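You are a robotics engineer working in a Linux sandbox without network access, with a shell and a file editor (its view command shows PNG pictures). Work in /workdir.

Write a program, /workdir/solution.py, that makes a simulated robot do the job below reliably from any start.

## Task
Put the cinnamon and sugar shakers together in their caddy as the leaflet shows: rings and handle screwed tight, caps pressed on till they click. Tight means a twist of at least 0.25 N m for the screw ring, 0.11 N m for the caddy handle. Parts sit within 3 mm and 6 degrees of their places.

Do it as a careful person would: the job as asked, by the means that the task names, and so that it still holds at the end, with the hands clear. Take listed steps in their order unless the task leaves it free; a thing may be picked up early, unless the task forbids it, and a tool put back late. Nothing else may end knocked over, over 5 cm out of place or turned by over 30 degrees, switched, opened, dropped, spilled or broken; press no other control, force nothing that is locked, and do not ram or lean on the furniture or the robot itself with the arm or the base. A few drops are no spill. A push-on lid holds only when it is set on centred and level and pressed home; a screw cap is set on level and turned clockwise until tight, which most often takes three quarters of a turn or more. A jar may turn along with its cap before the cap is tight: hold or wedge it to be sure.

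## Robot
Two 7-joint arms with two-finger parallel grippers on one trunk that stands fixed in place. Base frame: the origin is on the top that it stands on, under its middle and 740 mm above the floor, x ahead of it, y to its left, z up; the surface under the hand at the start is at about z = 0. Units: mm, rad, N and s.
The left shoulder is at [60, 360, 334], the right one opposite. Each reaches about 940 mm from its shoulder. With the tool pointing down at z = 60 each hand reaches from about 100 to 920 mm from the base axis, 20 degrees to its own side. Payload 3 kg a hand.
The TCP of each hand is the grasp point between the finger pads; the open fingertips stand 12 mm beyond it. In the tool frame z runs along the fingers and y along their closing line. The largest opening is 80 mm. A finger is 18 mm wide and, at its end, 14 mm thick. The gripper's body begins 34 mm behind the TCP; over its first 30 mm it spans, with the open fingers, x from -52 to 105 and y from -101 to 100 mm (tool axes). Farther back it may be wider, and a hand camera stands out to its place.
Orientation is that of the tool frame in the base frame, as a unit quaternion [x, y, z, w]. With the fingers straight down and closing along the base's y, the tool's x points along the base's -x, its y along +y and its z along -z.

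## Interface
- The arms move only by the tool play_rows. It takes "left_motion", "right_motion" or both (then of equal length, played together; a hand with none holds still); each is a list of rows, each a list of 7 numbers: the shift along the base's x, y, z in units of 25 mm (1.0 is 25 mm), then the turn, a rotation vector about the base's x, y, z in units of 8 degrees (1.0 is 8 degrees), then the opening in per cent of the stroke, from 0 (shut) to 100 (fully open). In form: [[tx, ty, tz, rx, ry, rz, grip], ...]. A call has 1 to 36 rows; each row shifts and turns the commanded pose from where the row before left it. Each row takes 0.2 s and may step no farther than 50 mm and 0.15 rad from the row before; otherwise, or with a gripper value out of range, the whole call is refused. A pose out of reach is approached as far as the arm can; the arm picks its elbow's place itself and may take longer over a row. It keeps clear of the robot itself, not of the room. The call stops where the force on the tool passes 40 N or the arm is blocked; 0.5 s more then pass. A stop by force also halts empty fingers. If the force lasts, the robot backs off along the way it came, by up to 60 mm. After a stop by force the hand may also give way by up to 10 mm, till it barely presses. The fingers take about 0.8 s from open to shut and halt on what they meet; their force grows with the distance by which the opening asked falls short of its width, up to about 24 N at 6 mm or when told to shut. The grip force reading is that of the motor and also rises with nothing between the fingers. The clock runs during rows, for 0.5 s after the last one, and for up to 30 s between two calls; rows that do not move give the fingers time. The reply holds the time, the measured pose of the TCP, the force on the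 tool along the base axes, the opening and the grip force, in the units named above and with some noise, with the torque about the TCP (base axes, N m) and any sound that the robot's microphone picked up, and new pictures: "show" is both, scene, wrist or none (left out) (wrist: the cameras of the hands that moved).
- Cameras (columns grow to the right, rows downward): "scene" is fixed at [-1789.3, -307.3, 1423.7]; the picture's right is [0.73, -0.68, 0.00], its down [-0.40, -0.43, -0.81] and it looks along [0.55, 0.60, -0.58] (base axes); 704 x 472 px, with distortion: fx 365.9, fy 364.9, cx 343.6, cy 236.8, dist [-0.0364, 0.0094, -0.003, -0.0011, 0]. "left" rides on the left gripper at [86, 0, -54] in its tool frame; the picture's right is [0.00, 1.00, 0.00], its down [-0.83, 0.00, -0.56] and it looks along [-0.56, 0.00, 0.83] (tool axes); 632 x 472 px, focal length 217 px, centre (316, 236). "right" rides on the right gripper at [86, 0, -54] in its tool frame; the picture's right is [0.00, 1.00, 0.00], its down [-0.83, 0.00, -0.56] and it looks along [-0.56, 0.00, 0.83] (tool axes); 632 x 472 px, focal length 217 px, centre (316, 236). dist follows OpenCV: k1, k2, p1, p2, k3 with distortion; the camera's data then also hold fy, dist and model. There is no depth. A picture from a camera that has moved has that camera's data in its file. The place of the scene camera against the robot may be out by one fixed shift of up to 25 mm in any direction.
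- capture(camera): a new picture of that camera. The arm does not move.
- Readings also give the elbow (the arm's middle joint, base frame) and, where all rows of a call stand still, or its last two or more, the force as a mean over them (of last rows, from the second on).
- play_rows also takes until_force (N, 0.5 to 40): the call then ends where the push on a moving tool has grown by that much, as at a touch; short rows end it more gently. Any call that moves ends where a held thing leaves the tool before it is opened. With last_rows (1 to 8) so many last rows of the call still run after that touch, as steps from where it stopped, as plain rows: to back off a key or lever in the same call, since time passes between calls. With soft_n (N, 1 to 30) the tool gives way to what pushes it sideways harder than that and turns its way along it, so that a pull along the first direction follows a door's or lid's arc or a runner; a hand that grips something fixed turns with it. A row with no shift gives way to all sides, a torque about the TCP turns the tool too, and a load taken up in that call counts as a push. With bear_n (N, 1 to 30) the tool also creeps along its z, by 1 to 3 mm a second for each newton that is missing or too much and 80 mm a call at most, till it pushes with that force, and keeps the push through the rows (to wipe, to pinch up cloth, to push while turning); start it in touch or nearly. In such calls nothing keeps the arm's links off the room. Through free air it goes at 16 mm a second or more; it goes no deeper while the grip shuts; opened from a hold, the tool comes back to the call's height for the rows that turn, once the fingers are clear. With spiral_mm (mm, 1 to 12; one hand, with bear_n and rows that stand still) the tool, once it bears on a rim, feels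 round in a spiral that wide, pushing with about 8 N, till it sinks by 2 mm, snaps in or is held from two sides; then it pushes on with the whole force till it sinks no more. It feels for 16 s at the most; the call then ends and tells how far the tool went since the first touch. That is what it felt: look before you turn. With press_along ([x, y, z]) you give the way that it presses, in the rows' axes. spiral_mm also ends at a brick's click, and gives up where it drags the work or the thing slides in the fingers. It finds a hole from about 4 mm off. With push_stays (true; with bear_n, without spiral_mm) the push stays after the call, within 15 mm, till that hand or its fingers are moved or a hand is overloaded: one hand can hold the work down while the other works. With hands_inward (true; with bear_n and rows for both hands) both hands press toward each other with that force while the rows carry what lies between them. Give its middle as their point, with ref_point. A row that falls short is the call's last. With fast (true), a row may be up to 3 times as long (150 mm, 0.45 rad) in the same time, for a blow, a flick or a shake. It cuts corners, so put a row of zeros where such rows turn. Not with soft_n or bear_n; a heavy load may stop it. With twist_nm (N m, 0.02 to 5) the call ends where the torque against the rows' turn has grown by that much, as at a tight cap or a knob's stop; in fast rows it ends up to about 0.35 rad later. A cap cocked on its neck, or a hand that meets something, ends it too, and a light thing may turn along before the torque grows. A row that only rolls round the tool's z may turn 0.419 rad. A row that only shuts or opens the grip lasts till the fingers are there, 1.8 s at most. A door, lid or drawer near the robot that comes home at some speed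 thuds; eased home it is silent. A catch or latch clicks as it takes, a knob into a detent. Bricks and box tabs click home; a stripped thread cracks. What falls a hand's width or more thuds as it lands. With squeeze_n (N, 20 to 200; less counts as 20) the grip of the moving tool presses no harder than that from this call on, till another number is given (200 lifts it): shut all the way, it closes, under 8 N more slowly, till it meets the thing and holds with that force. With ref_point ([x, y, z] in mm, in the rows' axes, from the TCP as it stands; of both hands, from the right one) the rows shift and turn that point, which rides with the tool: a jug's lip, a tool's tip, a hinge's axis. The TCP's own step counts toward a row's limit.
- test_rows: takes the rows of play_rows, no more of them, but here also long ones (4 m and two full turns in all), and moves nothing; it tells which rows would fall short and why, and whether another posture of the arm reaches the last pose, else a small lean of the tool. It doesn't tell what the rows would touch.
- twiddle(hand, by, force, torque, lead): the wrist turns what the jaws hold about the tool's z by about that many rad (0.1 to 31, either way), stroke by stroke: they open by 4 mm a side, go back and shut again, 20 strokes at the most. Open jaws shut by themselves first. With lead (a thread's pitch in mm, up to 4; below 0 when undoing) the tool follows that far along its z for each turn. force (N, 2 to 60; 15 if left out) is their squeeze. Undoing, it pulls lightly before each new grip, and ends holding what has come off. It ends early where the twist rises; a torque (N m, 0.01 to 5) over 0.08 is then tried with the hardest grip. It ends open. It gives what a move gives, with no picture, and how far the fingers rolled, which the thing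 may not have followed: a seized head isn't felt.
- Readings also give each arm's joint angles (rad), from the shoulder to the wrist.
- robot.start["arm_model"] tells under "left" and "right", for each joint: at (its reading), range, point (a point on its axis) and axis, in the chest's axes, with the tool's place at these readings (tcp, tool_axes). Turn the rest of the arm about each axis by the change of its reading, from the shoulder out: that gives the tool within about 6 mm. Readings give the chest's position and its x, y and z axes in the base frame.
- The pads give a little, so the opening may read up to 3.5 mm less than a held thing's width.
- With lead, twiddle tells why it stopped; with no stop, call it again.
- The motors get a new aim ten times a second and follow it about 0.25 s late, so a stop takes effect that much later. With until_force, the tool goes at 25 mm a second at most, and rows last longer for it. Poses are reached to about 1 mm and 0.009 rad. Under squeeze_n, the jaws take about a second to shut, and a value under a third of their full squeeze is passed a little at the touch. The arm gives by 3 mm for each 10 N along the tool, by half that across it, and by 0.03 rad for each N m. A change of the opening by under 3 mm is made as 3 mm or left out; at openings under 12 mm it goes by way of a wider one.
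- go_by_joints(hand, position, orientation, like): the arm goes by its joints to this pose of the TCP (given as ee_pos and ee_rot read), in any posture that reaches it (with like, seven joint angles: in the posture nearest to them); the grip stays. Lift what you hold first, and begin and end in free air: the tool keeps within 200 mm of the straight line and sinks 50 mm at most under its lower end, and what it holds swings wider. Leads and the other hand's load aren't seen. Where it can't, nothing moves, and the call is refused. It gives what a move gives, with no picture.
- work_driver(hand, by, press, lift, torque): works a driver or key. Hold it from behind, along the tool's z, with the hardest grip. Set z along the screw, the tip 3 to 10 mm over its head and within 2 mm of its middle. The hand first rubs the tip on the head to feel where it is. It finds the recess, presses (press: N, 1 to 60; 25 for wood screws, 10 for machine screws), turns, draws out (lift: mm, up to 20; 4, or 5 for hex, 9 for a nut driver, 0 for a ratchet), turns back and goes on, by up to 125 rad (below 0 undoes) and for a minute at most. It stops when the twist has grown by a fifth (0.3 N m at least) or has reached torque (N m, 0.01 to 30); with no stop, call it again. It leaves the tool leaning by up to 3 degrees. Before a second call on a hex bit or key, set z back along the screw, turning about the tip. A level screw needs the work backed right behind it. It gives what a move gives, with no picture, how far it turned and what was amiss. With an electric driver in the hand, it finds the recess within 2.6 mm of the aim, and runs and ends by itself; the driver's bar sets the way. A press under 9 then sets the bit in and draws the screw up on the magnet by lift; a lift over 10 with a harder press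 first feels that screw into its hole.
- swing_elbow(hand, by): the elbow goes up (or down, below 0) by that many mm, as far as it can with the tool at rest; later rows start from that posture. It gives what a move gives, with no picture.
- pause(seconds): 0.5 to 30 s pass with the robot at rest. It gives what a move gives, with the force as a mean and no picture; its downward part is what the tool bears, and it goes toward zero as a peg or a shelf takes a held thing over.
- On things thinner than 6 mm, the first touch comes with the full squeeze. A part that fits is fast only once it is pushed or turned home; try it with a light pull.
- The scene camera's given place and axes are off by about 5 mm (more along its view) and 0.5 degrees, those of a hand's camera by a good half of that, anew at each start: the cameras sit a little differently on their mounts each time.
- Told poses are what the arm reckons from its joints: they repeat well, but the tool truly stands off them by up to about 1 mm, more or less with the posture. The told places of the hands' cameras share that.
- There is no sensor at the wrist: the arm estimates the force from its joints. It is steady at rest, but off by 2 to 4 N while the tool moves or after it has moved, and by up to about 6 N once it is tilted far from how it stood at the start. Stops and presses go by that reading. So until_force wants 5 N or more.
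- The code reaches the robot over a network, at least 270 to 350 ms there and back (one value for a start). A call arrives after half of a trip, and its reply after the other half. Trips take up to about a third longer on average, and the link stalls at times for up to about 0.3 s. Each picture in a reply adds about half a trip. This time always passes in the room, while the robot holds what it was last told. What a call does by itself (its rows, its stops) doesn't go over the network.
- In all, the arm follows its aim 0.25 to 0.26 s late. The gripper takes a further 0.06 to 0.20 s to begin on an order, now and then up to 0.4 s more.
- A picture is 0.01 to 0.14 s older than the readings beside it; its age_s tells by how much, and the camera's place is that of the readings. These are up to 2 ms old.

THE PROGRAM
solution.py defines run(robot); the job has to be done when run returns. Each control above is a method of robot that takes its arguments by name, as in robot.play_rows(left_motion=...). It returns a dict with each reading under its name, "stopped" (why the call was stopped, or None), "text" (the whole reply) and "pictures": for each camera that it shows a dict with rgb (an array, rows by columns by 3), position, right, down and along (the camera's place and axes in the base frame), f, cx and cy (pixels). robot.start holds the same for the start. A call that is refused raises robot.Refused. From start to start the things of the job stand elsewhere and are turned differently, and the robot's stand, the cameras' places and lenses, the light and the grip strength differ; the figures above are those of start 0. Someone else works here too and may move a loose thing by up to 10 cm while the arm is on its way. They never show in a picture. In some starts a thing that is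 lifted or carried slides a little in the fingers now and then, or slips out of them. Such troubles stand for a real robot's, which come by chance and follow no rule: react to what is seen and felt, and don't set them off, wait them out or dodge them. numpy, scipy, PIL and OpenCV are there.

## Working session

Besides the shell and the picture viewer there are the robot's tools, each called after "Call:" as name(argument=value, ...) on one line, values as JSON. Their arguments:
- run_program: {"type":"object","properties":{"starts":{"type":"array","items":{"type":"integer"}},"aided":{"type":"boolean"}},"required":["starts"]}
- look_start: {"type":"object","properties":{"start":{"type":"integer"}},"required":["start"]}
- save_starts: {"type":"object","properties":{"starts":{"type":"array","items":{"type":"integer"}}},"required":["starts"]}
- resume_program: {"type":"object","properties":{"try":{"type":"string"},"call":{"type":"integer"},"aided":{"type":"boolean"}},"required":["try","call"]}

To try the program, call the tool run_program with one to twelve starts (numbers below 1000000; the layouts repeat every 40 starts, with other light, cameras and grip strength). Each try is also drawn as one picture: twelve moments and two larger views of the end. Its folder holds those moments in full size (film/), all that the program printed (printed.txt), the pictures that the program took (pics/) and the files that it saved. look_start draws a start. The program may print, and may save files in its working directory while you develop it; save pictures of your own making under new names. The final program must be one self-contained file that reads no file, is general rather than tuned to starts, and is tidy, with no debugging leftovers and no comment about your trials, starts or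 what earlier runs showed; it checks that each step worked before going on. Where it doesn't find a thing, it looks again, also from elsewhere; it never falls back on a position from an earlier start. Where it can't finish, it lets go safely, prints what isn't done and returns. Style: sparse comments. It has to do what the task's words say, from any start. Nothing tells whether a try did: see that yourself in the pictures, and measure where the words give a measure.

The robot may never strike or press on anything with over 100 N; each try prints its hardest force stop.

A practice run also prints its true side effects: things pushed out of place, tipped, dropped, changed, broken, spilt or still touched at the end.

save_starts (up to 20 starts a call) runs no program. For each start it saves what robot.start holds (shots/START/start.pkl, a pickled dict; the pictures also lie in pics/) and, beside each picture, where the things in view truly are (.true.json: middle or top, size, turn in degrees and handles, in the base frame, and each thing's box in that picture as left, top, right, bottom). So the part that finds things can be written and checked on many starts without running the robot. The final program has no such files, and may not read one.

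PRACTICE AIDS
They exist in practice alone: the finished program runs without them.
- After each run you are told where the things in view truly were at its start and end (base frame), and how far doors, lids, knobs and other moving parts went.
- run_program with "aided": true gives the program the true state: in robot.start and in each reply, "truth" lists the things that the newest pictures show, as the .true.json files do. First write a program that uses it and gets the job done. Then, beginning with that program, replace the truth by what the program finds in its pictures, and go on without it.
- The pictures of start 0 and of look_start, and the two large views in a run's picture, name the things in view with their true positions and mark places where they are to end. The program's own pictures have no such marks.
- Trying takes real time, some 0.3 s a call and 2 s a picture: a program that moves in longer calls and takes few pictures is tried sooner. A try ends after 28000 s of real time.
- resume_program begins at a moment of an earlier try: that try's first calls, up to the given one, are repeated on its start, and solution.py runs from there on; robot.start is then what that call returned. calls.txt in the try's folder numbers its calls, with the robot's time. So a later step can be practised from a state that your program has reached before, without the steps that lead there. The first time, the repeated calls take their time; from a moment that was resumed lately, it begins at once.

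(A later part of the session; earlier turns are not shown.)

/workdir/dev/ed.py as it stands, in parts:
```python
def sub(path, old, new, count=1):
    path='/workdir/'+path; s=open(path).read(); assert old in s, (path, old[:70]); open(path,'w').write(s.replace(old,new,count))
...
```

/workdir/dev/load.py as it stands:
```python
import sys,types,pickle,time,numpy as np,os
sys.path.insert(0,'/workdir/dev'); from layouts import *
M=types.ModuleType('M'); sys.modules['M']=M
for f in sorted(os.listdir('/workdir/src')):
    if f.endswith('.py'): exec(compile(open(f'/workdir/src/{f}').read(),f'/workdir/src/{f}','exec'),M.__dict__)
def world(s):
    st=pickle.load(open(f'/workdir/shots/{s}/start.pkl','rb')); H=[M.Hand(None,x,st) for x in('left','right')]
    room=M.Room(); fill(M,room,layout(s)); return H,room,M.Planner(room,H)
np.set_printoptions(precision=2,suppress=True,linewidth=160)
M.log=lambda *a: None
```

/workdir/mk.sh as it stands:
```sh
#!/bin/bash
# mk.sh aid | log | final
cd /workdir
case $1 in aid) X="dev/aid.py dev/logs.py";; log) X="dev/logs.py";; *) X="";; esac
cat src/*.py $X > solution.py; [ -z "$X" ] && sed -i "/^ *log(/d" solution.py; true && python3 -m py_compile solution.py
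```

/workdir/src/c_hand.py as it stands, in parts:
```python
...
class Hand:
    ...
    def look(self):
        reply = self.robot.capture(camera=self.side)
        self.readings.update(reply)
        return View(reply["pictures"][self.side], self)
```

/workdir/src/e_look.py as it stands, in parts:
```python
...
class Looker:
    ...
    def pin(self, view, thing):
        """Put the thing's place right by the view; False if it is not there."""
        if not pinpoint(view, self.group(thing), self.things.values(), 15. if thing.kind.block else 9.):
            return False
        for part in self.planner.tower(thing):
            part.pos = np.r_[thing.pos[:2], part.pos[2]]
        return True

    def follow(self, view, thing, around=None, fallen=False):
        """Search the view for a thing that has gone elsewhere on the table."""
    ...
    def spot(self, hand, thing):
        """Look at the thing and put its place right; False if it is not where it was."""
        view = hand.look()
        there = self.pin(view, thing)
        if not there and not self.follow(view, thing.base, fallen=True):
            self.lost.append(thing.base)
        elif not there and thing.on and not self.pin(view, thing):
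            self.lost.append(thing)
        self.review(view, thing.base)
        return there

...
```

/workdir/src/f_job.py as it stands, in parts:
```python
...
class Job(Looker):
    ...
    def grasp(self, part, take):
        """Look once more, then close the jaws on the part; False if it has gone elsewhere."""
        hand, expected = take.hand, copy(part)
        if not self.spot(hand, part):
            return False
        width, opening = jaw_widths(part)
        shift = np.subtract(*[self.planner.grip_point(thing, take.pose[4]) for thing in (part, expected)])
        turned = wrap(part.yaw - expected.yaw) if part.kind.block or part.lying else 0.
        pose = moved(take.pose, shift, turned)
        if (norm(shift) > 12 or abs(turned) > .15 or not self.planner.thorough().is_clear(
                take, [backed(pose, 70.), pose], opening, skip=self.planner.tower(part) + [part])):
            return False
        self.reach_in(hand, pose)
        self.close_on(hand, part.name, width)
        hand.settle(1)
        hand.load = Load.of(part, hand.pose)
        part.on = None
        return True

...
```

```bash
cd /workdir && cat dev/logs.py dev/resume.py dev/b4.py dev/lg.sh dev/ed.py; cat dev/t21.py; ls runs | tail -12
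```

```text
import pickle, time, traceback
PICS=[]; _f=open('log.txt','w'); _calls=[0]; _J=[]
np.set_printoptions(precision=2,suppress=True,linewidth=200)
def log(*a):
    _f.write(f"[{_calls[0]}] "+' '.join(map(str,a))+'\n'); _f.flush()
_print=print
def print(*a): log('PRINT',*a); _print(*a)
class _Spy:
    def __init__(s,r): s.r=r; s.start=r.start; s.Refused=r.Refused
    def __getattr__(s,n):
        def f(**k):
            _calls[0]+=1
            try: r=getattr(s.r,n)(**k)
            except s.r.Refused as e: _calls[0]-=1; log('REFUSED',n,e); raise
            ex=[l for l in r['text'].splitlines() if l.startswith('heard')]
            if n=='test_rows' and 'fall short' in r['text']: log('TEST',r['text'][:300])
            if n!='test_rows' and (r.get('stopped') or ex):
                h='left' if 'left_motion' in k or k.get('hand')=='left' else 'right'
                log('  ',n,h,r.get(h+'_ee_pos'),r.get(h+'_wrist_force'),(r.get('stopped') or '')[:110],ex)
            if k.get('spiral_mm'): log('SPIRAL',[l for l in r['text'].splitlines() if not l.startswith(("left_","right_","chest","head","time"))])
            if n=='capture':
                h=k['camera']; hd=next(x for x in _J[0].hands if x.side==h)
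                fr=[f.name for f in traceback.extract_stack()]; nm=next(('survey' if n in('scan','pirouette') and 'survey' in fr else n for n in fr[::-1] if n in('scan','pirouette','overlook','spot','inspect')),'')
                PICS.append(dict(name=nm,call=_calls[0],hand=h,pic=r['pictures'][h],pose=(hd.tcp,hd.tool),opening=hd.opening,q=hd.q,truth=r.get('truth'),
                    load=hd.load and (hd.load.part.name,hd.load.foot.copy(),hd.load.axis.copy()),things={t.name:(t.pos.copy(),t.yaw,t.on and t.on.name,t.pitch) for t in _J[0].things.values()}))
            return r
        return f
def _trace(cls,name):
    g=getattr(cls,name)
    def f(self,*a,**k):
        d=lambda x: x.name if isinstance(x,Thing) else f'{x.hand.side}:{x.pose[:3].round()} y{np.degrees(x.pose[3]):.0f} t{np.degrees(x.pose[4]):.0f}' if isinstance(x,Stance) else str(x) if isinstance(x,np.ndarray) and x.size==3 else ''
        log(name.upper(),*[d(x) for x in a],*[d(x) for x in k.values()]); return g(self,*a,**k)
    setattr(cls,name,f)
for _n in('drag_out','put_back','overlook','follow','bring','clear_for','tap_round','grasp','deliver','run_down','tighten','press','screw_handle','take_stance','recover'): _trace(Job,_n)
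_K={'shaker caddy':CADDY,'handle holder':HOLDER,'caddy handle':HANDLE}
_seen=set()
def _compare(job,truth,force=None):
    for t in truth or []:
        k=_K.get(t['name']) or {'shaker':JAR,'sieve':SIEVE,'ring':RING,'cap':CAP}.get(t['name'].split()[-1])
        if not k: continue
        f=np.array([*t['centre'][:2],t['foot_top_z'][0]],float)
        c=[x for x in job.things.values() if x.kind is k and (k in(RING,CADDY,HOLDER,HANDLE) or x.name==t['name'])]
        if not c: continue
        x=min(c,key=lambda x:norm(x.pos-f)); e=x.pos-f; dy=np.degrees(wrap(x.yaw-rad(t['yaw']))) if k is CADDY else 0
        bad=norm(e[:2])>3.5 or abs(e[2])>2.5 or t['tilt']>3 or abs(dy)>3
        key=(x.name,tuple(f),tuple(x.pos.round()))
        if x is force or (bad and key not in _seen): _seen.add(key); log('OFF' if bad else 'true',x.name,f,'err',e.round(1),'tilt',t['tilt'],'dyaw',round(dy))
def _after(name):
    g=getattr(Looker,name)
    def f(self,*a):
        r=g(self,*a)
        if name=='survey':
            for p in PICS: _compare(self,p['truth'])
            log('mounts',[h.mount*[1,1,1,57,57,57] for h in self.hands],'leaflets',np.array(self.room.leaflets)[:,:3].round(2).tolist())
        else:
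            PICS[-1]['name']+=' '+(a[0].load.part.name if name=='inspect' else a[1].name); _compare(self,PICS[-1]['truth'],a[0].load.part if name=='inspect' else a[1])
        return r
    setattr(Looker,name,f)
for _n in('survey','spot','inspect'): _after(_n)
_init=Job.__init__
def _i(self,r): _J.append(self); _init(self,r)
Job.__init__=_i
_run=run
def run(robot):
    t=time.process_time()
    try: _run(_Spy(robot))
    except Exception: log(traceback.format_exc()); _print(traceback.format_exc()[-700:])
    finally:
        for p in PICS: p['pic']=dict(p['pic'],rgb=None,jpg=cv2.imencode('.jpg',p['pic']['rgb'],[1,97,cv2.IMWRITE_JPEG_SAMPLING_FACTOR,cv2.IMWRITE_JPEG_SAMPLING_FACTOR_444])[1])
        J=_J[0]; pickle.dump(dict(leaflets=J.room.leaflets,sheets=J.room.sheets,clutter=np.float32(J.room.clutter),mounts=[h.mount for h in J.hands]),open('room.pkl','wb'))
        pickle.dump(PICS,open('log.pkl','wb')); log('cpu',time.process_time()-t)

def _restore(job,run,call):
    import os,re
    P=pickle.load(open(f'/workdir/runs/{run}/log.pkl','rb')); p=[p for p in P if p['call']<=call+1][-1]
    K={n:k for k,ns in NAMES.items() for n in ns}; K['handle']=HANDLE
    for n,v in p['things'].items(): job.things[n]=Thing(n,K[n],v[0].copy(),v[1],v[3] if len(v)>3 else 0.)
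    for n,v in p['things'].items(): job.things[n].on=job.things.get(v[2])
    if os.path.exists(f'/workdir/runs/{run}/room.pkl'):
        R=pickle.load(open(f'/workdir/runs/{run}/room.pkl','rb')); job.room.leaflets,job.room.sheets,job.room.clutter=R['leaflets'],R['sheets'],R['clutter']
        for h,m in zip(job.hands,R['mounts']): h.mount=m
    else:
        l=next(l for l in open(f'/workdir/runs/{run}/log.txt') if 'mounts' in l); a,b=l.split('mounts')[1].split('leaflets')
        for h,m in zip(job.hands,eval(a,{'array':np.array})): h.mount=m/[1,1,1,57,57,57]
        for x,y,yaw in eval(b): job.room.add_leaflet(np.array([x,y,0])-137*heading(yaw),yaw)
    for h in job.hands: h.grip=h.opening
_init2=Job.__init__
def _i2(self,r):
    if 'arm_model' not in r.start:
        s=pickle.load(open(f'/workdir/shots/{int(RUN.split("start")[1])%40}/start.pkl','rb')); r.start=dict(s,**r.start)
    _init2(self,r); _restore(self,RUN,CALL)
Job.__init__=_i2
Job.assemble=_body
def _body(self):
    t=self.things['cinnamon shaker']; t.pos=np.array([281.5,-219,0]); self.lost.append(t)
    self.bring(t,self.seat(t,self.things['caddy']))
#!/bin/bash
# lg.sh RUN from to : compact log
awk -v a=${2:-0} -v b=${3:-9999} '{n=substr($1,2)+0} n>=a && n<=b' /workdir/runs/$1/log.txt | sed -e 's/stopped in row \([0-9]*\) ([a-z]* hand): the /r\1 /' -e 's/; the commanded.*\[/ [/' -e 's/force on the tool changed by as much as was asked/touch/' -e 's/  */ /g' | cut -c1-${4:-170}
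def sub(path, old, new, count=1):
    path='/workdir/'+path; s=open(path).read(); assert old in s, (path, old[:70]); open(path,'w').write(s.replace(old,new,count))
def between(path, start, end, new):
    path='/workdir/'+path; s=open(path).read(); i=s.index(start); j=s.index(end,i) if end else len(s); open(path,'w').write(s[:i]+new+s[j:])
A,B,C,P,L,J='src/a_base.py','src/b_eye.py','src/c_hand.py','src/d_plan.py','src/e_look.py','src/f_job.py'
from t16 import *
R,room=restore('034_start1',12); st=pickle.load(open('/workdir/shots/1/start.pkl','rb')); H=[M.Hand(None,x,st) for x in('left','right')]
P=M.Planner(room,H); t=room.things['cinnamon shaker']; t.yaw=np.radians(344); x=t.laid(np.array([236,-320,0.]),np.pi/2); t.pos,t.pitch=x.pos,x.pitch
for pl in (P,P.thorough()):
  for h in H:
    for way in(1,-1):
        o=[]
        for tilt in np.radians([-28,-12,0,15,30,45,60]):
            p=pl.grip_point(t,tilt); pose=np.r_[p,t.yaw+np.radians(90+90*way),tilt]; q,ok=h.arm.solve(pose[None]) 
            pts=M.placed(M.hand_points(67),pose[None])
            o.append(f"{len(pl.takes(h,t,tilt,way))}:{room.gap(pts,[t]).min():.0f}")
        print(h.side,way,p,*o)
027_start6
028_start6
029_start0
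029_start3
030_start0
031_start0
032_start0
033_start0
033_start1
033_start16
033_start3
034_start1
```

```bash
cd /workdir/dev && cat > e27.py <<'EOF'
from ed import *
sub(L,'''        view = hand.look()
        there = self.pin(view, thing)
        if not there and not''','''        view = hand.look()
        if thing.pitch:
            self.follow(view, thing, fallen=True)
        there = self.pin(view, thing)
        if not there and not''')
sub(J,'''        if not self.spot(hand, part):
            return False
        width''','''        if not self.spot(hand, part) or part.pitch != expected.pitch:
            return False
        width''')
EOF
python3 e27.py && cd .. && ./mk.sh log && echo ok
```

```text
ok
```

Call:
run_program(starts=[120,121,122,124,125,127,128,129], aided=true)

```text
start 120: the program ran to its end; ended at 993 s after 441 calls; force stops 0; side effects: none; picture: runs/035_start120/film.png
truly, at the start (base frame, mm): shaker caddy middle [160.0, -85.0, 19.0], turned 173.0 degrees; cinnamon shaker middle [208.0, 17.0, 41.0], turned 31.0 degrees; gold sieve middle [390.0, 230.0, 12.0], turned -134.0 degrees; sugar shaker middle [239.0, 212.0, 41.0], turned 22.0 degrees; silver sieve middle [239.0, -251.0, 12.0], turned 9.0 degrees; screw ring middle [385.0, -143.0, 7.0], turned 73.0 degrees; brown cap middle [303.0, -9.0, 8.0], turned -49.0 degrees; white cap middle [297.0, -95.0, 8.0], turned 135.0 degrees; caddy handle middle [269.0, 357.0, 77.0], turned 76.0 degrees; leaflet middle [574.0, -21.0, 133.0], turned -95.0 degrees; candied cherry middle [373.0, -496.0, 14.0], turned 20.0 degrees; candied cherry middle [317.0, -499.0, 14.0], turned -1.0 degrees; candied orange middle [374.0, -563.0, 12.0], turned -15.0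 degrees; fruit dish middle [317.0, -530.0, 6.0], turned -90.0 degrees; candied orange middle [261.0, -497.0, 12.0], turned 18.0 degrees; candied pumpkin strip middle [319.0, -562.0, 11.0], turned 9.0 degrees
truly, at the end (base frame, mm): shaker caddy middle [399.0, 99.0, 19.0], turned -104.0 degrees; sugar shaker middle [389.0, 56.0, 49.0], turned -169.0 degrees; screw ring middle [409.0, 142.0, 86.0], turned 92.0 degrees; brown cap middle [409.0, 141.0, 103.0], turned -54.0 degrees; screw ring middle [389.0, 56.0, 86.0], turned 177.0 degrees; white cap middle [388.0, 56.0, 103.0], turned 151.0 degrees; caddy handle middle [399.0, 99.0, 98.0], turned 20.0 degrees; fruit dish middle [317.0, -1030.0, 6.0], turned -90.0 degrees; candied orange middle [318.0, -1064.0, 12.0], turned 21.0 degrees
The shakers stand assembled in their caddy.

start 121: the program ran to its end; ended at 1152 s after 497 calls; force stops 0; side effects: none; picture: runs/035_start121/film.png
truly, at the start (base frame, mm): shaker caddy middle [301.0, 145.0, 19.0], turned 58.0 degrees; cinnamon shaker middle [208.0, -211.0, 41.0], turned -100.0 degrees; gold sieve middle [389.0, 297.0, 12.0], turned 92.0 degrees; sugar shaker middle [468.0, 292.0, 41.0], turned 44.0 degrees; silver sieve middle [138.0, -108.0, 12.0], turned 134.0 degrees; screw ring middle [269.0, -19.0, 7.0], turned -41.0 degrees; screw ring middle [168.0, 195.0, 7.0], turned -46.0 degrees; white cap middle [377.0, 374.0, 8.0], turned -12.0 degrees; caddy handle middle [246.0, 305.0, 77.0], turned 59.0 degrees; leaflet middle [510.0, 24.0, 133.0], turned -85.0 degrees; handle holder middle [246.0, 305.0, 15.0], turned -121.0 degrees
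truly, at the end (base frame, mm): shaker caddy middle [339.0, -100.0, 19.0], turned 79.0 degrees; cinnamon shaker middle [330.0, -144.0, 49.0], turned 98.0 degrees; sugar shaker middle [348.0, -58.0, 49.0], turned 150.0 degrees; screw ring middle [348.0, -58.0, 86.0], turned -60.0 degrees; brown cap middle [330.0, -144.0, 103.0], turned -160.0 degrees; screw ring middle [330.0, -144.0, 86.0], turned 21.0 degrees; white cap middle [348.0, -58.0, 103.0], turned -71.0 degrees; caddy handle middle [339.0, -100.0, 98.0], turned 102.0 degrees; candied orange middle [318.0, -964.0, 12.0], turned 21.0 degrees; fruit dish middle [317.0, -930.0, 6.0], turned -90.0 degrees; paper crown middle [302.0, -1075.0, 20.0], turned -90.0 degrees
Trying again with the second ring: the jaws missed the second ring and stand 0 mm apart
The shakers stand assembled in their caddy.

start 122: the program ran to its end; ended at 975 s after 433 calls; force stops 0; side effects: none; picture: runs/035_start122/film.png
truly, at the start (base frame, mm): shaker caddy middle [316.0, -64.0, 19.0], turned 6.0 degrees; gold sieve middle [297.0, 222.0, 12.0], turned -50.0 degrees; sugar shaker middle [170.0, 58.0, 41.0], turned 172.0 degrees; silver sieve middle [389.0, -192.0, 12.0], turned -12.0 degrees; screw ring middle [124.0, -131.0, 7.0], turned 85.0 degrees; brown cap middle [265.0, -196.0, 8.0], turned -63.0 degrees; screw ring middle [279.0, 38.0, 7.0], turned 89.0 degrees; white cap middle [354.0, 88.0, 8.0], turned 18.0 degrees; caddy handle middle [429.0, 230.0, 77.0], turned 87.0 degrees; handle holder middle [429.0, 230.0, 15.0], turned -93.0 degrees; leaflet middle [576.0, -55.0, 133.0], turned -97.0 degrees; candied cherry middle [373.0, -595.0, 14.0], turned 20.0 degrees; candied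 cherry middle [317.0, -598.0, 14.0], turned -1.0 degrees
truly, at the end (base frame, mm): shaker caddy middle [359.0, -59.0, 19.0], turned 76.0 degrees; cinnamon shaker middle [349.0, -102.0, 49.0], turned -79.0 degrees; sugar shaker middle [370.0, -16.0, 49.0], turned -51.0 degrees; silver sieve middle [370.0, -16.0, 95.0], turned 175.0 degrees; screw ring middle [349.0, -102.0, 86.0], turned 79.0 degrees; brown cap middle [349.0, -102.0, 103.0], turned -54.0 degrees; screw ring middle [370.0, -16.0, 86.0], turned 102.0 degrees; white cap middle [370.0, -16.0, 103.0], turned 7.0 degrees; caddy handle middle [359.0, -59.0, 98.0], turned 71.0 degrees
The shakers stand assembled in their caddy.

start 124: the program ran to its end; ended at 1054 s after 450 calls; force stops 0; side effects: none; picture: runs/035_start124/film.png
truly, at the start (base frame, mm): shaker caddy middle [340.0, 49.0, 19.0], turned -6.0 degrees; cinnamon shaker middle [188.0, -172.0, 41.0], turned -20.0 degrees; gold sieve middle [370.0, -118.0, 12.0], turned -164.0 degrees; sugar shaker middle [104.0, 165.0, 41.0], turned 67.0 degrees; silver sieve middle [204.0, 96.0, 12.0], turned -48.0 degrees; screw ring middle [400.0, -224.0, 7.0], turned -164.0 degrees; brown cap middle [272.0, -207.0, 8.0], turned 159.0 degrees; screw ring middle [368.0, 389.0, 7.0], turned 180.0 degrees; white cap middle [148.0, 6.0, 8.0], turned -113.0 degrees; caddy handle middle [272.0, 174.0, 77.0], turned 90.0 degrees; leaflet middle [608.0, -87.0, 133.0], turned -88.0 degrees; candied cherry middle [373.0, -495.0, 14.0], turned 20.0 degrees; candied cherry middle [317.0, -498.0, 14.0], turned -1.0 degrees; handle holder middle [272.0, 174.0, 15.0], turned -90.0 degrees; candied orange middle [374.0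, -563.0, 12.0], turned -15.0 degrees; fruit dish middle [317.0, -530.0, 6.0], turned -90.0 degrees
truly, at the end (base frame, mm): shaker caddy middle [381.0, 20.0, 19.0], turned -84.0 degrees; cinnamon shaker middle [377.0, 64.0, 49.0], turned -166.0 degrees; sugar shaker middle [387.0, -23.0, 49.0], turned -160.0 degrees; silver sieve middle [387.0, -23.0, 95.0], turned 100.0 degrees; screw ring middle [377.0, 64.0, 86.0], turned -156.0 degrees; brown cap middle [377.0, 64.0, 103.0], turned -178.0 degrees; screw ring middle [387.0, -23.0, 86.0], turned 115.0 degrees; white cap middle [387.0, -23.0, 103.0], turned -147.0 degrees; caddy handle middle [381.0, 20.0, 98.0], turned 73.0 degrees; fruit dish middle [317.0, -1030.0, 6.0], turned -90.0 degrees; candied orange middle [319.0, -1064.0, 12.0], turned 21.0 degrees
The shakers stand assembled in their caddy.

start 125: the program ran to its end; ended at 1012 s after 466 calls; force stops 0; side effects: none; picture: runs/035_start125/film.png
truly, at the start (base frame, mm): shaker caddy middle [290.0, 52.0, 19.0], turned -83.0 degrees; cinnamon shaker middle [300.0, -209.0, 41.0], turned 123.0 degrees; gold sieve middle [229.0, 274.0, 12.0], turned -83.0 degrees; sugar shaker middle [427.0, 210.0, 41.0], turned 152.0 degrees; screw ring middle [407.0, -267.0, 7.0], turned -76.0 degrees; brown cap middle [388.0, 78.0, 8.0], turned 27.0 degrees; screw ring middle [208.0, -119.0, 7.0], turned 62.0 degrees; white cap middle [200.0, 1.0, 8.0], turned -170.0 degrees; caddy handle middle [321.0, 200.0, 77.0], turned 87.0 degrees; leaflet middle [581.0, 30.0, 133.0], turned -92.0 degrees; handle holder middle [321.0, 200.0, 15.0], turned -93.0 degrees; candied cherry middle [373.0, -496.0, 14.0], turned 20.0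 degrees
truly, at the end (base frame, mm): shaker caddy middle [363.0, -60.0, 19.0], turned -110.0 degrees; cinnamon shaker middle [377.0, -18.0, 49.0], turned -51.0 degrees; sugar shaker middle [347.0, -102.0, 49.0], turned -73.0 degrees; screw ring middle [347.0, -102.0, 86.0], turned -86.0 degrees; brown cap middle [377.0, -18.0, 103.0], turned 12.0 degrees; screw ring middle [377.0, -18.0, 86.0], turned 69.0 degrees; white cap middle [347.0, -102.0, 103.0], turned -177.0 degrees; caddy handle middle [363.0, -60.0, 98.0], turned 60.0 degrees; fruit dish middle [317.0, -1030.0, 6.0], turned -90.0 degrees; candied orange middle [318.0, -1064.0, 12.0], turned 21.0 degrees
Trying again with the white cap: the fingers met something on their way
The shakers stand assembled in their caddy.

start 127: the program ran to its end; ended at 1059 s after 477 calls; force stops 0; side effects: none; picture: runs/035_start127/film.png
truly, at the start (base frame, mm): shaker caddy middle [359.0, 146.0, 19.0], turned 174.0 degrees; cinnamon shaker middle [319.0, -262.0, 41.0], turned 131.0 degrees; gold sieve middle [225.0, -19.0, 12.0], turned 161.0 degrees; sugar shaker middle [455.0, 245.0, 41.0], turned -15.0 degrees; silver sieve middle [417.0, -66.0, 12.0], turned -75.0 degrees; screw ring middle [99.0, -85.0, 7.0], turned -1.0 degrees; brown cap middle [150.0, -185.0, 8.0], turned -99.0 degrees; screw ring middle [316.0, -107.0, 7.0], turned -107.0 degrees; white cap middle [210.0, 243.0, 8.0], turned -22.0 degrees; caddy handle middle [414.0, 329.0, 77.0], turned 60.0 degrees; handle holder middle [414.0, 329.0, 15.0], turned -120.0 degrees; leaflet middle [575.0, -21.0, 133.0], turned -92.0 degrees
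truly, at the end (base frame, mm): shaker caddy middle [341.0, 77.0, 19.0], turned 98.0 degrees; cinnamon shaker middle [347.0, 34.0, 49.0], turned -27.0 degrees; silver sieve middle [335.0, 122.0, 95.0], turned 124.0 degrees; screw ring middle [347.0, 34.0, 86.0], turned -11.0 degrees; brown cap middle [347.0, 34.0, 103.0], turned -91.0 degrees; screw ring middle [336.0, 122.0, 86.0], turned -94.0 degrees; caddy handle middle [341.0, 77.0, 98.0], turned 51.0 degrees; fruit dish middle [317.0, -980.0, 6.0], turned -90.0 degrees; candied orange middle [318.0, -1014.0, 12.0], turned 21.0 degrees
Trying again with the second ring: it slipped out of the fingers
The shakers stand assembled in their caddy.

start 128: the program ran to its end; ended at 2596 s after 1335 calls; force stops 0; side effects: none; picture: runs/035_start128/film.png
truly, at the start (base frame, mm): shaker caddy middle [225.0, -120.0, 19.0], turned 173.0 degrees; cinnamon shaker middle [412.0, -135.0, 41.0], turned 136.0 degrees; gold sieve middle [302.0, 163.0, 12.0], turned 42.0 degrees; sugar shaker middle [259.0, 18.0, 41.0], turned 107.0 degrees; silver sieve middle [395.0, -277.0, 12.0], turned -111.0 degrees; screw ring middle [425.0, 14.0, 7.0], turned 107.0 degrees; screw ring middle [184.0, 134.0, 7.0], turned -99.0 degrees; white cap middle [384.0, 120.0, 8.0], turned 135.0 degrees; caddy handle middle [167.0, 228.0, 77.0], turned 76.0 degrees; leaflet middle [597.0, 62.0, 133.0], turned -87.0 degrees; candied cherry middle [373.0, -496.0, 14.0], turned 20.0 degrees; candied orange middle [374.0, -563.0, 12.0], turned -15.0 degrees; fruit dish middle [317.0, -530.0, 6.0], turned -90.0 degrees; candied pumpkin strip middle [319.0, -562.0, 11.0], turned 9.0 degrees; candied orange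 middle [261.0, -497.0, 12.0], turned 18.0 degrees; candied fig middle [257.0, -561.0, 18.0], turned -15.0 degrees
truly, at the end (base frame, mm): shaker caddy middle [319.0, -99.0, 19.0], turned -120.0 degrees; cinnamon shaker middle [341.0, -60.0, 49.0], turned -45.0 degrees; sugar shaker middle [296.0, -137.0, 49.0], turned -77.0 degrees; screw ring middle [296.0, -137.0, 86.0], turned 81.0 degrees; brown cap middle [341.0, -61.0, 103.0], turned 6.0 degrees; screw ring middle [341.0, -60.0, 86.0], turned -133.0 degrees; white cap middle [296.0, -138.0, 103.0], turned 107.0 degrees; caddy handle middle [263.0, 139.0, 12.0], turned -13.0 degrees; fruit dish middle [317.0, -1030.0, 6.0], turned -90.0 degrees; candied orange middle [318.0, -1064.0, 12.0], turned 21.0 degrees
Trying again with the handle: the jaws missed the handle and stand 26 mm apart
Trying again with the handle: it does not go into its seat
Not finished: the handle could not be brought to its place

start 129: the program ran to its end; ended at 246 s after 115 calls; force stops 0; side effects: none; picture: runs/035_start129/film.png
truly, at the start (base frame, mm): shaker caddy middle [213.0, -22.0, 19.0], turned 16.0 degrees; gold sieve middle [59.0, 210.0, 12.0], turned 153.0 degrees; sugar shaker middle [373.0, 171.0, 41.0], turned -81.0 degrees; silver sieve middle [224.0, -218.0, 12.0], turned 157.0 degrees; screw ring middle [328.0, -167.0, 7.0], turned -62.0 degrees; brown cap middle [355.0, -68.0, 8.0], turned -160.0 degrees; screw ring middle [401.0, 369.0, 7.0], turned 63.0 degrees; white cap middle [244.0, 170.0, 8.0], turned -77.0 degrees; caddy handle middle [379.0, 255.0, 77.0], turned 92.0 degrees; leaflet middle [578.0, 101.0, 133.0], turned -91.0 degrees; handle holder middle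 [379.0, 255.0, 15.0], turned -88.0 degrees
truly, at the end (base frame, mm): shaker caddy middle [301.0, -1.0, 19.0], turned 20.0 degrees; cinnamon shaker middle [259.0, -16.0, 49.0], turned 66.0 degrees; gold sieve middle [59.0, 210.0, 12.0], turned 153.0 degrees; sugar shaker middle [396.0, 95.0, 25.0], turned -168.0 degrees; silver sieve middle [224.0, -218.0, 12.0], turned 157.0 degrees; screw ring middle [328.0, -167.0, 7.0], turned -62.0 degrees; brown cap middle [355.0, -68.0, 8.0], turned -160.0 degrees; screw ring middle [401.0, 369.0, 7.0], turned 63.0 degrees; white cap middle [244.0, 170.0, 8.0], turned -77.0 degrees; caddy handle middle [379.0, 255.0, 77.0], turned 92.0 degrees; fruit dish middle [317.0, -1030.0, 6.0], turned -90.0 degrees; candied orange middle [319.0, -1064.0, 12.0], turned 21.0 degrees
Trying again with the sugar shaker: it slipped out of the fingers
Not finished: the sugar shaker could not be brought to its place
```

```bash
cd /workdir && grep -n "BRING handle" runs/035_start128/log.txt | head -2; dev/lg.sh 035_start128 380 470 150 | grep -v "seek\|pinpoint?" | tail -60
```

```text
249:[383] BRING handle handle
[380] play_rows left [297.2, -138.2, 123.1] [-1.9, 3.4, 18.2] ['heard: snap']
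[380] press [ 297.2 -138.2 123.1] [-1.9 3.4 18.2] [True, False]
[383] pinpoint white cap 0.78 [ 296.52 -136.32 96. ]
[383] true white cap [ 296. -138. 95.] err [0.5 1.7 1. ] tilt 0 dyaw 0
[383] BRING handle handle
[383] TAKE_STANCE left:[167. 229. 117.] y-51 t45 
[388] GRASP handle left:[167. 229. 117.] y-51 t45
[389] pinpoint handle 0.76 [166.84 227.92 5. ]
[389] true handle [167. 228. 5.] err [-0.2 -0.1 0. ] tilt 0 dyaw 0
[392] PRINT Trying again with the handle: the jaws missed the handle and stand 26 mm apart
[392] RECOVER
[394] TAKE_STANCE left:[167. 228. 117.] y-51 t45 
[399] GRASP handle left:[167. 228. 117.] y-51 t45
[400] pinpoint handle 0.75 [166.98 227.89 5. ]
[400] true handle [167. 228. 5.] err [-0. -0.1 0. ] tilt 0 dyaw 0
[403] DELIVER handle left:[321. -99. 142.] y-75 t45 handle 
[406] load handle 0.47 [ -1. -40.5]
[406] pinpoint caddy 0.78 [320.06 -99.73 -0. ]
[406] OFF handle [ 331. -137. 146.] err [ 0.5 0. -43.3] tilt 1 dyaw 0
[409] touch [ 0.12 0.36 -4.9 ]
[412] load handle 0.31 [0.53 0.5 ]
[412] pinpoint caddy 0.79 [320.11 -99.77 -0. ]
[412] OFF handle [ 331. -137. 148.] err [ -1. 1.8 -43.6] tilt 1 dyaw 0
[415] touch [-0.64 -0.4 -6.1 ]
[418] load handle 0.32 [1.04 1.01]
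[418] pinpoint caddy 0.8 [320.18 -99.86 -0. ]
[418] OFF handle [ 330. -136. 147.] err [ -1. 0.7 -43. ] tilt 2 dyaw 0
[421] touch [ 0.19 -0.31 -5.6 ]
[423] PRINT Trying again with the handle: it does not go into its seat
[423] RECOVER
[423] PUT_BACK 
[427] touch [-0.3 0.75 -5.3 ]
[428] play_rows left [167.5, 227.5, 151.4] [0.6, 0.0, -0.2] ['heard: thud']
[430] pinpoint handle 0.33 [173.18 219.29 5. ]
[430] FOLLOW holder 
[430] OFF handle [263. 139. -10.] err [-96. 88.9 15. ] tilt 87 dyaw 0
[430] OVERLOOK [166.58 228.61 15. ]
[430] OVERLOOK [296.58 228.61 15. ]
[430] TAKE_STANCE right:[297. 229. 205.] y83 t0 
[438] FOLLOW holder [296.58 228.61 15. ] 
[438] OVERLOOK [166.58 358.61 15. ]
[438] OVERLOOK [ 36.58 228.61 15. ]
[438] OVERLOOK [166.58 98.61 15. ]
[438] TAKE_STANCE right:[167. 99. 205.] y62 t0 
[443] FOLLOW holder [166.58 98.61 15. ] 
```

```bash
cd /workdir && dev/lg.sh 035_start129 85 200 170 | grep -v "seek\|pinpoint?" | tail -50
```

```text
[85] load cinnamon shaker 0.53 [ 0.06 -0.39]
[85] pinpoint caddy 0.66 [300.77 -1.07 0. ]
[85] true cinnamon shaker [237. -50. 55.] err [-0.2 -0.4 0.5] tilt 0 dyaw 0
[88] play_rows left [258.1, -16.9, 68.7] [0.5, -0.5, -0.6] r17 touch []
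[88] touch [-0.24 -0.21 -0.09]
[91] pinpoint cinnamon shaker 0.68 [258.75 -16.23 8. ]
[91] true cinnamon shaker [259. -16. 8.] err [-0.2 -0.2 0. ] tilt 0 dyaw 0
[91] BRING sugar shaker sugar shaker
[91] TAKE_STANCE right:[374. 171. 60.] y44 t0 
[99] GRASP sugar shaker right:[374. 171. 60.] y44 t0
[100] pinpoint sugar shaker 0.67 [373.49 171.37 0. ]
[100] true sugar shaker [373. 171. 0.] err [0.5 0.4 0. ] tilt 0 dyaw 0
[103] DELIVER sugar shaker right:[343. 14. 68.] y38 t0 sugar shaker 
[105] play_rows right [373.7, 102.9, 120.2] [1.4, 2.2, 0.1] r6 held thing left the tool []
[105] PRINT Trying again with the sugar shaker: it slipped out of the fingers
[105] RECOVER
[107] OVERLOOK [373.89 103.02 41. ]
[107] TAKE_STANCE right:[374. 103. 205.] y41 t0 
[112] FOLLOW sugar shaker [373.89 103.02 41. ] 
[112] CLEAR_FOR sugar shaker sugar shaker 
[112] DRAG_OUT sugar shaker
[112] PRINT Not finished: the sugar shaker could not be brought to its place
[112] RECOVER
[115] cpu 44.942231202
```

```bash
cd /workdir && grep -h "GRASP handle" runs/03[35]_*/log.txt | cut -c1-100; grep -h "load handle" runs/03[35]_*/log.txt; grep "seek" runs/035_start129/log.txt | sort -k1,1 | awk '{print}' | cut -c1-100 | sort -t']' -k4 | tail -12; cat dev/t16.py | head -30
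```

```text
[415] GRASP handle right:[270. 358. 117.] y-16 t30
[399] GRASP handle right:[323. 128. 117.] y47 t0
[389] GRASP handle right:[269. 358. 117.] y-16 t30
[453] GRASP handle right:[247. 306. 117.] y-1 t45
[389] GRASP handle right:[429. 231. 117.] y43 t0
[391] GRASP handle right:[273. 175. 117.] y38 t0
[424] GRASP handle right:[321. 199. 117.] y35 t0
[437] GRASP handle right:[414. 329. 117.] y48 t0
[388] GRASP handle left:[167. 229. 117.] y-51 t45
[399] GRASP handle left:[167. 228. 117.] y-51 t45
[479] GRASP handle left:[167. 228. 117.] y-81 t45
[529] GRASP handle left:[167. 228. 117.] y-81 t45
[579] GRASP handle left:[167. 228. 117.] y-81 t45
[629] GRASP handle left:[167. 228. 117.] y-81 t45
[679] GRASP handle left:[167. 228. 117.] y-81 t45
[729] GRASP handle left:[167. 229. 117.] y-81 t45
[779] GRASP handle left:[167. 228. 117.] y-81 t45
[829] GRASP handle left:[167. 228. 117.] y-81 t45
[879] GRASP handle left:[167. 229. 117.] y-81 t45
[929] GRASP handle left:[167. 228. 117.] y-81 t45
[979] GRASP handle left:[167. 228. 117.] y-81 t45
[1029] GRASP handle left:[167. 228. 117.] y-81 t45
[1079] GRASP handle left:[167. 229. 117.] y-81 t45
[1129] GRASP handle left:[167. 229. 117.] y-81 t45
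[1179] GRASP handle left:[167. 228. 117.] y-81 t45
[1229] GRASP handle left:[167. 228. 117.] y-81 t45
[1279] GRASP handle left:[167. 229. 117.] y-81 t45
[1329] GRASP handle left:[167. 228. 117.] y-81 t45
[422] load handle 0.24 [-0.01 -0.  ]
[428] load handle 0.41 [0. 0.]
[406] load handle 0.68 [-0.02 -0.04]
[396] load handle 0.3 [-0.  0.]
[460] load handle 0.0 [0. 0.]
[396] load handle 0.62 [-0.01  0.  ]
[398] load handle 0.6 [0.01 0.07]
[431] load handle 0.46 [-0.    0.02]
[444] load handle 0.66 [0.02 0.07]
[406] load handle 0.47 [ -1.  -40.5]
[412] load handle 0.31 [0.53 0.5 ]
[418] load handle 0.32 [1.04 1.01]
[112] seek [397.2   91.76  25.  ] [463.  90.] 0.47 188
[112] seek [397.05  91.47  25.  ] [102.  90.] 0.48 188
[112] seek [397.17  91.56  25.  ] [102.  90.] 0.48 188
[112] seek [396.23  95.09  25.  ] [282.  90.] 0.6 205
[112] seek [396.35  95.16  25.  ] [282.  90.] 0.6 205
[112] seek [396.29  95.11  25.  ] [282.  90.] 0.6 206
import sys; from vis import *
def restore(name,i,R=None):
    R=R or Run(name); rm=pickle.load(open(f'/workdir/runs/{name}/room.pkl','rb'))
    for h,m in zip(R.hands.values(),rm['mounts']): h.mount=m
    room=M.Room(); room.leaflets,room.sheets,room.clutter=rm['leaflets'],rm['sheets'],rm['clutter']
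    K={n:k for k,ns in M.NAMES.items() for n in ns}; K['handle']=M.HANDLE; p=R.P[i]
    for n,v in p['things'].items(): room.things[n]=M.Thing(n,K[n],v[0].copy(),v[1],v[3])
    for n,v in p['things'].items(): room.things[n].on=room.things.get(v[2])
    return R,room
if __name__=='__main__':
    name,part=sys.argv[1],sys.argv[2]; M.log=print; ims=[]
    for i in eval(sys.argv[3]):
        R,room=restore(name,i); v=R.view(i); t=room.things[part]
        print(i,R.P[i]['name'],R.P[i]['call'],[(x['centre'],x['yaw'],x['tilt']) for x in R.P[i]['truth'] if x['name']==part])
        t0=time.time(); m=M.seek(v,t,room,t.middle,t.kind.rests); print(m and (m.middle,np.degrees([m.yaw,m.pitch])),time.time()-t0)
        ims.append(draw(v,[m] if m else []))
    show(ims,2)
```

```bash
cd /workdir && python3 dev/pics.py 035_start129 -1 0,632,0,472 1.3 1 2>&1 | tail -3; cat dev/pics.py
```

```text
    return _nx.concatenate(arrs, 0, dtype=dtype, casting=casting)
           ~~~~~~~~~~~~~~~^^^^^^^^^^^^^^^^^^^^^^^^^^^^^^^^^^^^^^^
ValueError: need at least one array to concatenate
import sys,pickle,numpy as np,cv2
# pics.py RUN idx,idx "x0,x1,y0,y1" scale cols
P=pickle.load(open(f'/workdir/runs/{sys.argv[1]}/log.pkl','rb'))
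for p in P:
    if p['pic'].get('jpg') is not None: p['pic']['rgb']=cv2.imdecode(p['pic']['jpg'],1)
sel=sys.argv[2]
idx=[int(i) for i in sel.split(',')] if sel[0].isdigit() else [i for i,p in enumerate(P) if sel in p['name']]
x0,x1,y0,y1=map(int,sys.argv[3].split(',')); s=float(sys.argv[4]); cols=int(sys.argv[5])
T=[]
for i in idx:
    im=cv2.resize(np.ascontiguousarray(P[i]['pic']['rgb'][y0:y1,x0:x1,::-1]),None,fx=s,fy=s,interpolation=cv2.INTER_CUBIC)
    cv2.putText(im,f"{i} {P[i]['name']}",(3,12),0,.4,(0,255,0),1); T.append(im)
while len(T)%cols: T.append(T[0]*0)
cv2.imwrite('/workdir/pics/b.png',np.vstack([np.hstack(T[i:i+cols]) for i in range(0,len(T),cols)]))
```

```bash
cd /workdir && sed -i "s/if sel\[0\].isdigit()/if sel[0] in '-0123456789'/" dev/pics.py && python3 dev/pics.py 035_start129 -1 0,632,0,472 1.3 1; cat dev/vis.py
```

```text
from load import *
import cv2,glob
from types import SimpleNamespace as NS
KIND={'shaker caddy':M.CADDY,'handle holder':M.HOLDER,'caddy handle':M.HANDLE}
def kind_of(n): return KIND.get(n) or ({'shaker':M.JAR,'sieve':M.SIEVE,'ring':M.RING,'cap':M.CAP}.get(n.split()[-1]))
def true_things(truth):
    out=[]
    for t in truth:
        k=kind_of(t['name'])
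        if k: out.append(M.Thing(t['name'],k,np.array([*t['centre'][:2],t['foot_top_z'][0]],float),np.radians(t['yaw']))); out[-1].tilt=t['tilt']
    return out
class Run:
    def __init__(s,name):
        s.name=name; s.P=pickle.load(open(f'/workdir/runs/{name}/log.pkl','rb')); s.hands={h:NS(side=h,mount=np.zeros(6)) for h in('left','right')}
        for p in s.P:
            if p['pic'].get('jpg') is not None: p['pic']['rgb']=cv2.imdecode(p['pic']['jpg'],1)
        s.ns=next((i for i,p in enumerate(s.P) if not(p['name'][:1].isdigit() or p['name'][:3] in('cal','sur'))),len(s.P))
        T={}
        for p in s.P[:s.ns]:
            for t in p['truth'] or []: T.setdefault((t['name'],tuple(t['centre'])),t)
        s.truth=list(T.values())
    def view(s,i):
        p=s.P[i]; h=s.hands[p['hand']]; h.tcp,h.tool=p['pose'][:2]; h.opening=p['opening']
        v=M.View(p['pic'],h); v.rgb=p['pic']['rgb']; v.tcp,v.tool=h.tcp,h.tool; return v
    def survey(s): return [s.view(i) for i in range(s.ns)]
def draw(v,things,others=None,crop=(0,632,0,472),sc=1):
    x0,x1,y0,y1=crop
    im=np.ascontiguousarray(v.rgb[:,:,::-1]).copy(); im[v.clear==0,0]=200
    im=cv2.resize(im[y0:y1,x0:x1],None,fx=sc,fy=sc,interpolation=cv2.INTER_CUBIC)
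    for t in things:
        p,n=v.trace(t,things if others is None else others)
        if len(p):
          for u in v.project(t.pos+p@t.frame.T): cv2.circle(im,tuple(np.int32((u-[x0,y0]+.5)*sc)),0 if sc<2 else 1,(0,255,0),-1)
    return im
def show(ims,cols):
    ims=list(ims)
    while len(ims)%cols: ims.append(ims[0]*0)
    cv2.imwrite('/workdir/pics/b.png',np.vstack([np.hstack(ims[i:i+cols]) for i in range(0,len(ims),cols)]))
def true_cal(R,views=None):
    V=views or R.survey(); T=true_things(R.truth); H=list(R.hands.values())
    def place(x): H[0].mount=x[:6]; H[1].mount=x[6:]
    return M.adjust(V,T,T,place,np.zeros(12),np.tile([3,3,4,.006,.006,.006],2),(6,4,3,2,1.5,1.5))
RUNS=['023_start0','023_start1','025_start2','027_start3','027_start17','027_start5','027_start6']
```

View /workdir/pics/b.png

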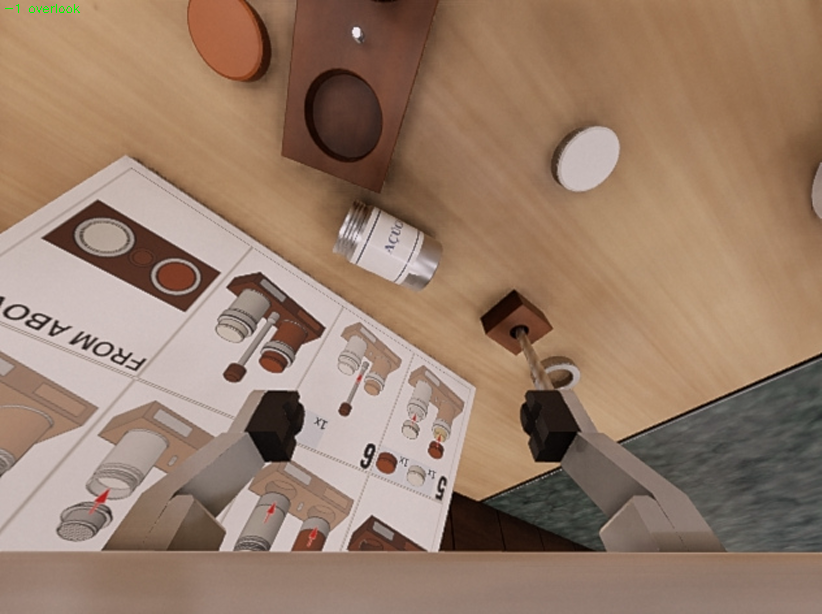

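```bash
cd /workdir && for f in runs/0[23]*/log.txt; do grep -B3 "left the tool" $f | grep "DELIVER\|left the tool\|load " | cut -c1-95 | sed "s|^|$(basename $(dirname $f)) |"; done | tail -40; grep -H "^\[[0-9]*\] load" runs/03[35]*/log.txt | awk '{v=$NF; gsub(/[\[\]]/,"",v); if (v<-1.5) print}' | cut -c1-100
```

```text
025_start2 [368] DELIVER white cap second ring [361. -60.  96.] right:[361. -60. 110.] y30 t0 
025_start2 [370]    play_rows right [353.7, 87.5, 146.9] [-0.6, -1.4, -1.4] stopped in row 5 (right hand):
025_start2 [382] DELIVER white cap second ring [361. -60.  96.] right:[361. -60. 110.] y30 t0 
025_start2 [384]    play_rows right [300.6, 118.3, 130.9] [-0.3, -0.6, -1.1] stopped in row 4 (right hand)
025_start2 [396] DELIVER white cap second ring [361. -60.  96.] right:[361. -60. 110.] y30 t0 
025_start2 [398]    play_rows right [340.8, 23.0, 210.2] [-1.0, 0.0, -0.9] stopped in row 14 (right hand):
026_start2 [20]    play_rows right [354.0, 87.6, 110.0] [1.7, -1.5, -0.7] stopped in row 2 (right hand): t
026_start2 [21] [354.   87.6 110. ] 9.7 0.0 stopped in row 2 (right hand): the held thing left the tool; t
027_start3 [103] DELIVER sugar shaker caddy [ 332.19 -184.32    8.  ] left:[ 332. -184.   68.] y-63 t0 
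027_start3 [105]    play_rows left [506.4, 126.4, 106.0] [-0.1, -0.3, -1.4] stopped in row 1 (left hand): 
029_start0 [142] DELIVER sugar shaker caddy [391.73  55.31   8.  ] right:[392.  55.  68.] y111 t0 
029_start0 [144]    play_rows right [270.1, 190.4, 99.7] [0.8, 3.5, 0.4] stopped in row 4 (right hand): th
029_start0 [303] DELIVER second ring silver sieve [391.91  54.96  83.  ] right:[392.  55.  98.] y36 t0 
029_start0 [304]    play_rows right [304.7, 103.7, 51.4] [0.5, 0.8, 0.4] stopped in row 4 (right hand): th
029_start0 [443] DELIVER brown cap first ring [404.36 143.51  96.  ] right:[404. 144. 110.] y41 t0 
029_start0 [444]    play_rows right [302.3, -8.5, 54.5] [1.6, 1.7, 0.9] stopped in row 4 (right hand): the
029_start3 [159] DELIVER first ring gold sieve [348.17 -77.75  83.  ] left:[348. -78.  98.] y-117 t0 
029_start3 [160]    play_rows left [141.0, 18.3, 54.6] [0.9, 0.2, 0.4] stopped in row 4 (left hand): the h
029_start3 [386] DELIVER white cap second ring [ 332.76 -163.97   96.  ] right:[ 333. -164.  113.] y-9 t45
029_start3 [388]    play_rows right [276.9, 63.4, 177.5] [2.3, -0.3, 0.3] stopped in row 15 (right hand): 
033_start1 [87] DELIVER cinnamon shaker left:[ 332. -185.   68.] y-93 t0 cinnamon shaker 
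033_start1 [89]    play_rows left [281.5, -219.2, 105.5] [-2.6, 0.3, -0.3] stopped in row 5 (left hand): t
035_start127 [219] DELIVER second ring right:[332. 125.  98.] y136 t0 second ring 
035_start127 [221]    play_rows right [315.9, -107.1, 36.8] [0.0, 0.8, -0.3] stopped in row 1 (right hand): 
035_start129 [103] DELIVER sugar shaker right:[343.  14.  68.] y38 t0 sugar shaker 
035_start129 [105]    play_rows right [373.7, 102.9, 120.2] [1.4, 2.2, 0.1] stopped in row 6 (right hand): t
runs/033_start0/log.txt:[87] load cinnamon shaker 0.56 [0.03 0.1 ]
runs/033_start0/log.txt:[142] load gold sieve 0.56 [ 0.5  -0.05]
runs/033_start0/log.txt:[163] load silver sieve 0.65 [-0.09 -0.1 ]
runs/033_start0/log.txt:[184] load first ring 0.79 [ 0.54 -0.01]
runs/033_start0/log.txt:[236] load second ring 0.74 [ 1.02 -0.51]
runs/033_start0/log.txt:[422] load handle 0.24 [-0.01 -0.  ]
runs/033_start3/log.txt:[111] load sugar shaker 0.46 [-0.01  0.5 ]
runs/033_start3/log.txt:[129] load gold sieve 0.5 [-0.03 -0.5 ]
runs/033_start3/log.txt:[219] load second ring 0.64 [ 0.03 -0.  ]
runs/033_start3/log.txt:[333] load brown cap 0.61 [ 0.54 -0.07]
runs/033_start3/log.txt:[368] load white cap 0.66 [-0.49 -0.55]
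runs/033_start3/log.txt:[406] load handle 0.68 [-0.02 -0.04]
runs/035_start120/log.txt:[128] load gold sieve 0.59 [-0.05 -0.2 ]
runs/035_start120/log.txt:[170] load first ring 0.64 [ 0.56 -0.53]
runs/035_start120/log.txt:[222] load second ring 0.65 [-0.01 -0.03]
runs/035_start120/log.txt:[327] load brown cap 0.58 [ 1.04 -0.03]
runs/035_start121/log.txt:[145] load silver sieve 0.53 [ 0.55 -0.03]
runs/035_start121/log.txt:[166] load first ring 0.59 [-0.04 -0.58]
runs/035_start121/log.txt:[241] load second ring 0.66 [ 0.48 -0.12]
runs/035_start121/log.txt:[394] load brown cap 0.43 [-0.01 -0.45]
runs/035_start122/log.txt:[90] load cinnamon shaker 0.55 [-0.06 -0.1 ]
runs/035_start122/log.txt:[111] load sugar shaker 0.56 [-0.03 -0.11]
runs/035_start122/log.txt:[169] load first ring 0.52 [-0.02 -0.17]
runs/035_start122/log.txt:[331] load brown cap 0.55 [ 1.04 -0.23]
runs/035_start122/log.txt:[366] load white cap 0.31 [ 0.02 -0.03]
runs/035_start122/log.txt:[396] load handle 0.62 [-0.01  0.  ]
runs/035_start124/log.txt:[131] load gold sieve 0.45 [0.03 0.1 ]
runs/035_start124/log.txt:[232] load second ring 0.5 [ 0.01 -0.08]
runs/035_start124/log.txt:[334] load brown cap 0.43 [-0.01 -0.03]
runs/035_start125/log.txt:[95] load cinnamon shaker 0.47 [ 0.04 -0.05]
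runs/035_start125/log.txt:[113] load sugar shaker 0.61 [-0.57  0.9 ]
runs/035_start125/log.txt:[135] load gold sieve 0.64 [-0.   -0.21]
runs/035_start125/log.txt:[156] load silver sieve 0.53 [-0.12 -0.49]
runs/035_start125/log.txt:[226] load second ring 0.58 [ 0.53 -0.1 ]
runs/035_start125/log.txt:[346] load brown cap 0.41 [-0.02 -0.  ]
runs/035_start125/log.txt:[397] load white cap 0.45 [0.05 0.5 ]
runs/035_start127/log.txt:[111] load sugar shaker 0.62 [ 0.06 -0.35]
runs/035_start127/log.txt:[175] load first ring 0.73 [-0.   -0.56]
runs/035_start127/log.txt:[378] load brown cap 0.71 [ 0.5 -0.5]
runs/035_start127/log.txt:[413] load white cap 0.77 [-0.03 -0.16]
runs/035_start128/log.txt:[143] load silver sieve 0.59 [-0.06 -0.03]
runs/035_start128/log.txt:[219] load second ring 0.7 [-0.02 -0.21]
runs/035_start128/log.txt:[334] load brown cap 0.71 [-0.05 -0.1 ]
runs/035_start128/log.txt:[412] load handle 0.31 [0.53 0.5 ]
runs/035_start129/log.txt:[85] load cinnamon shaker 0.53 [ 0.06 -0.39]
```

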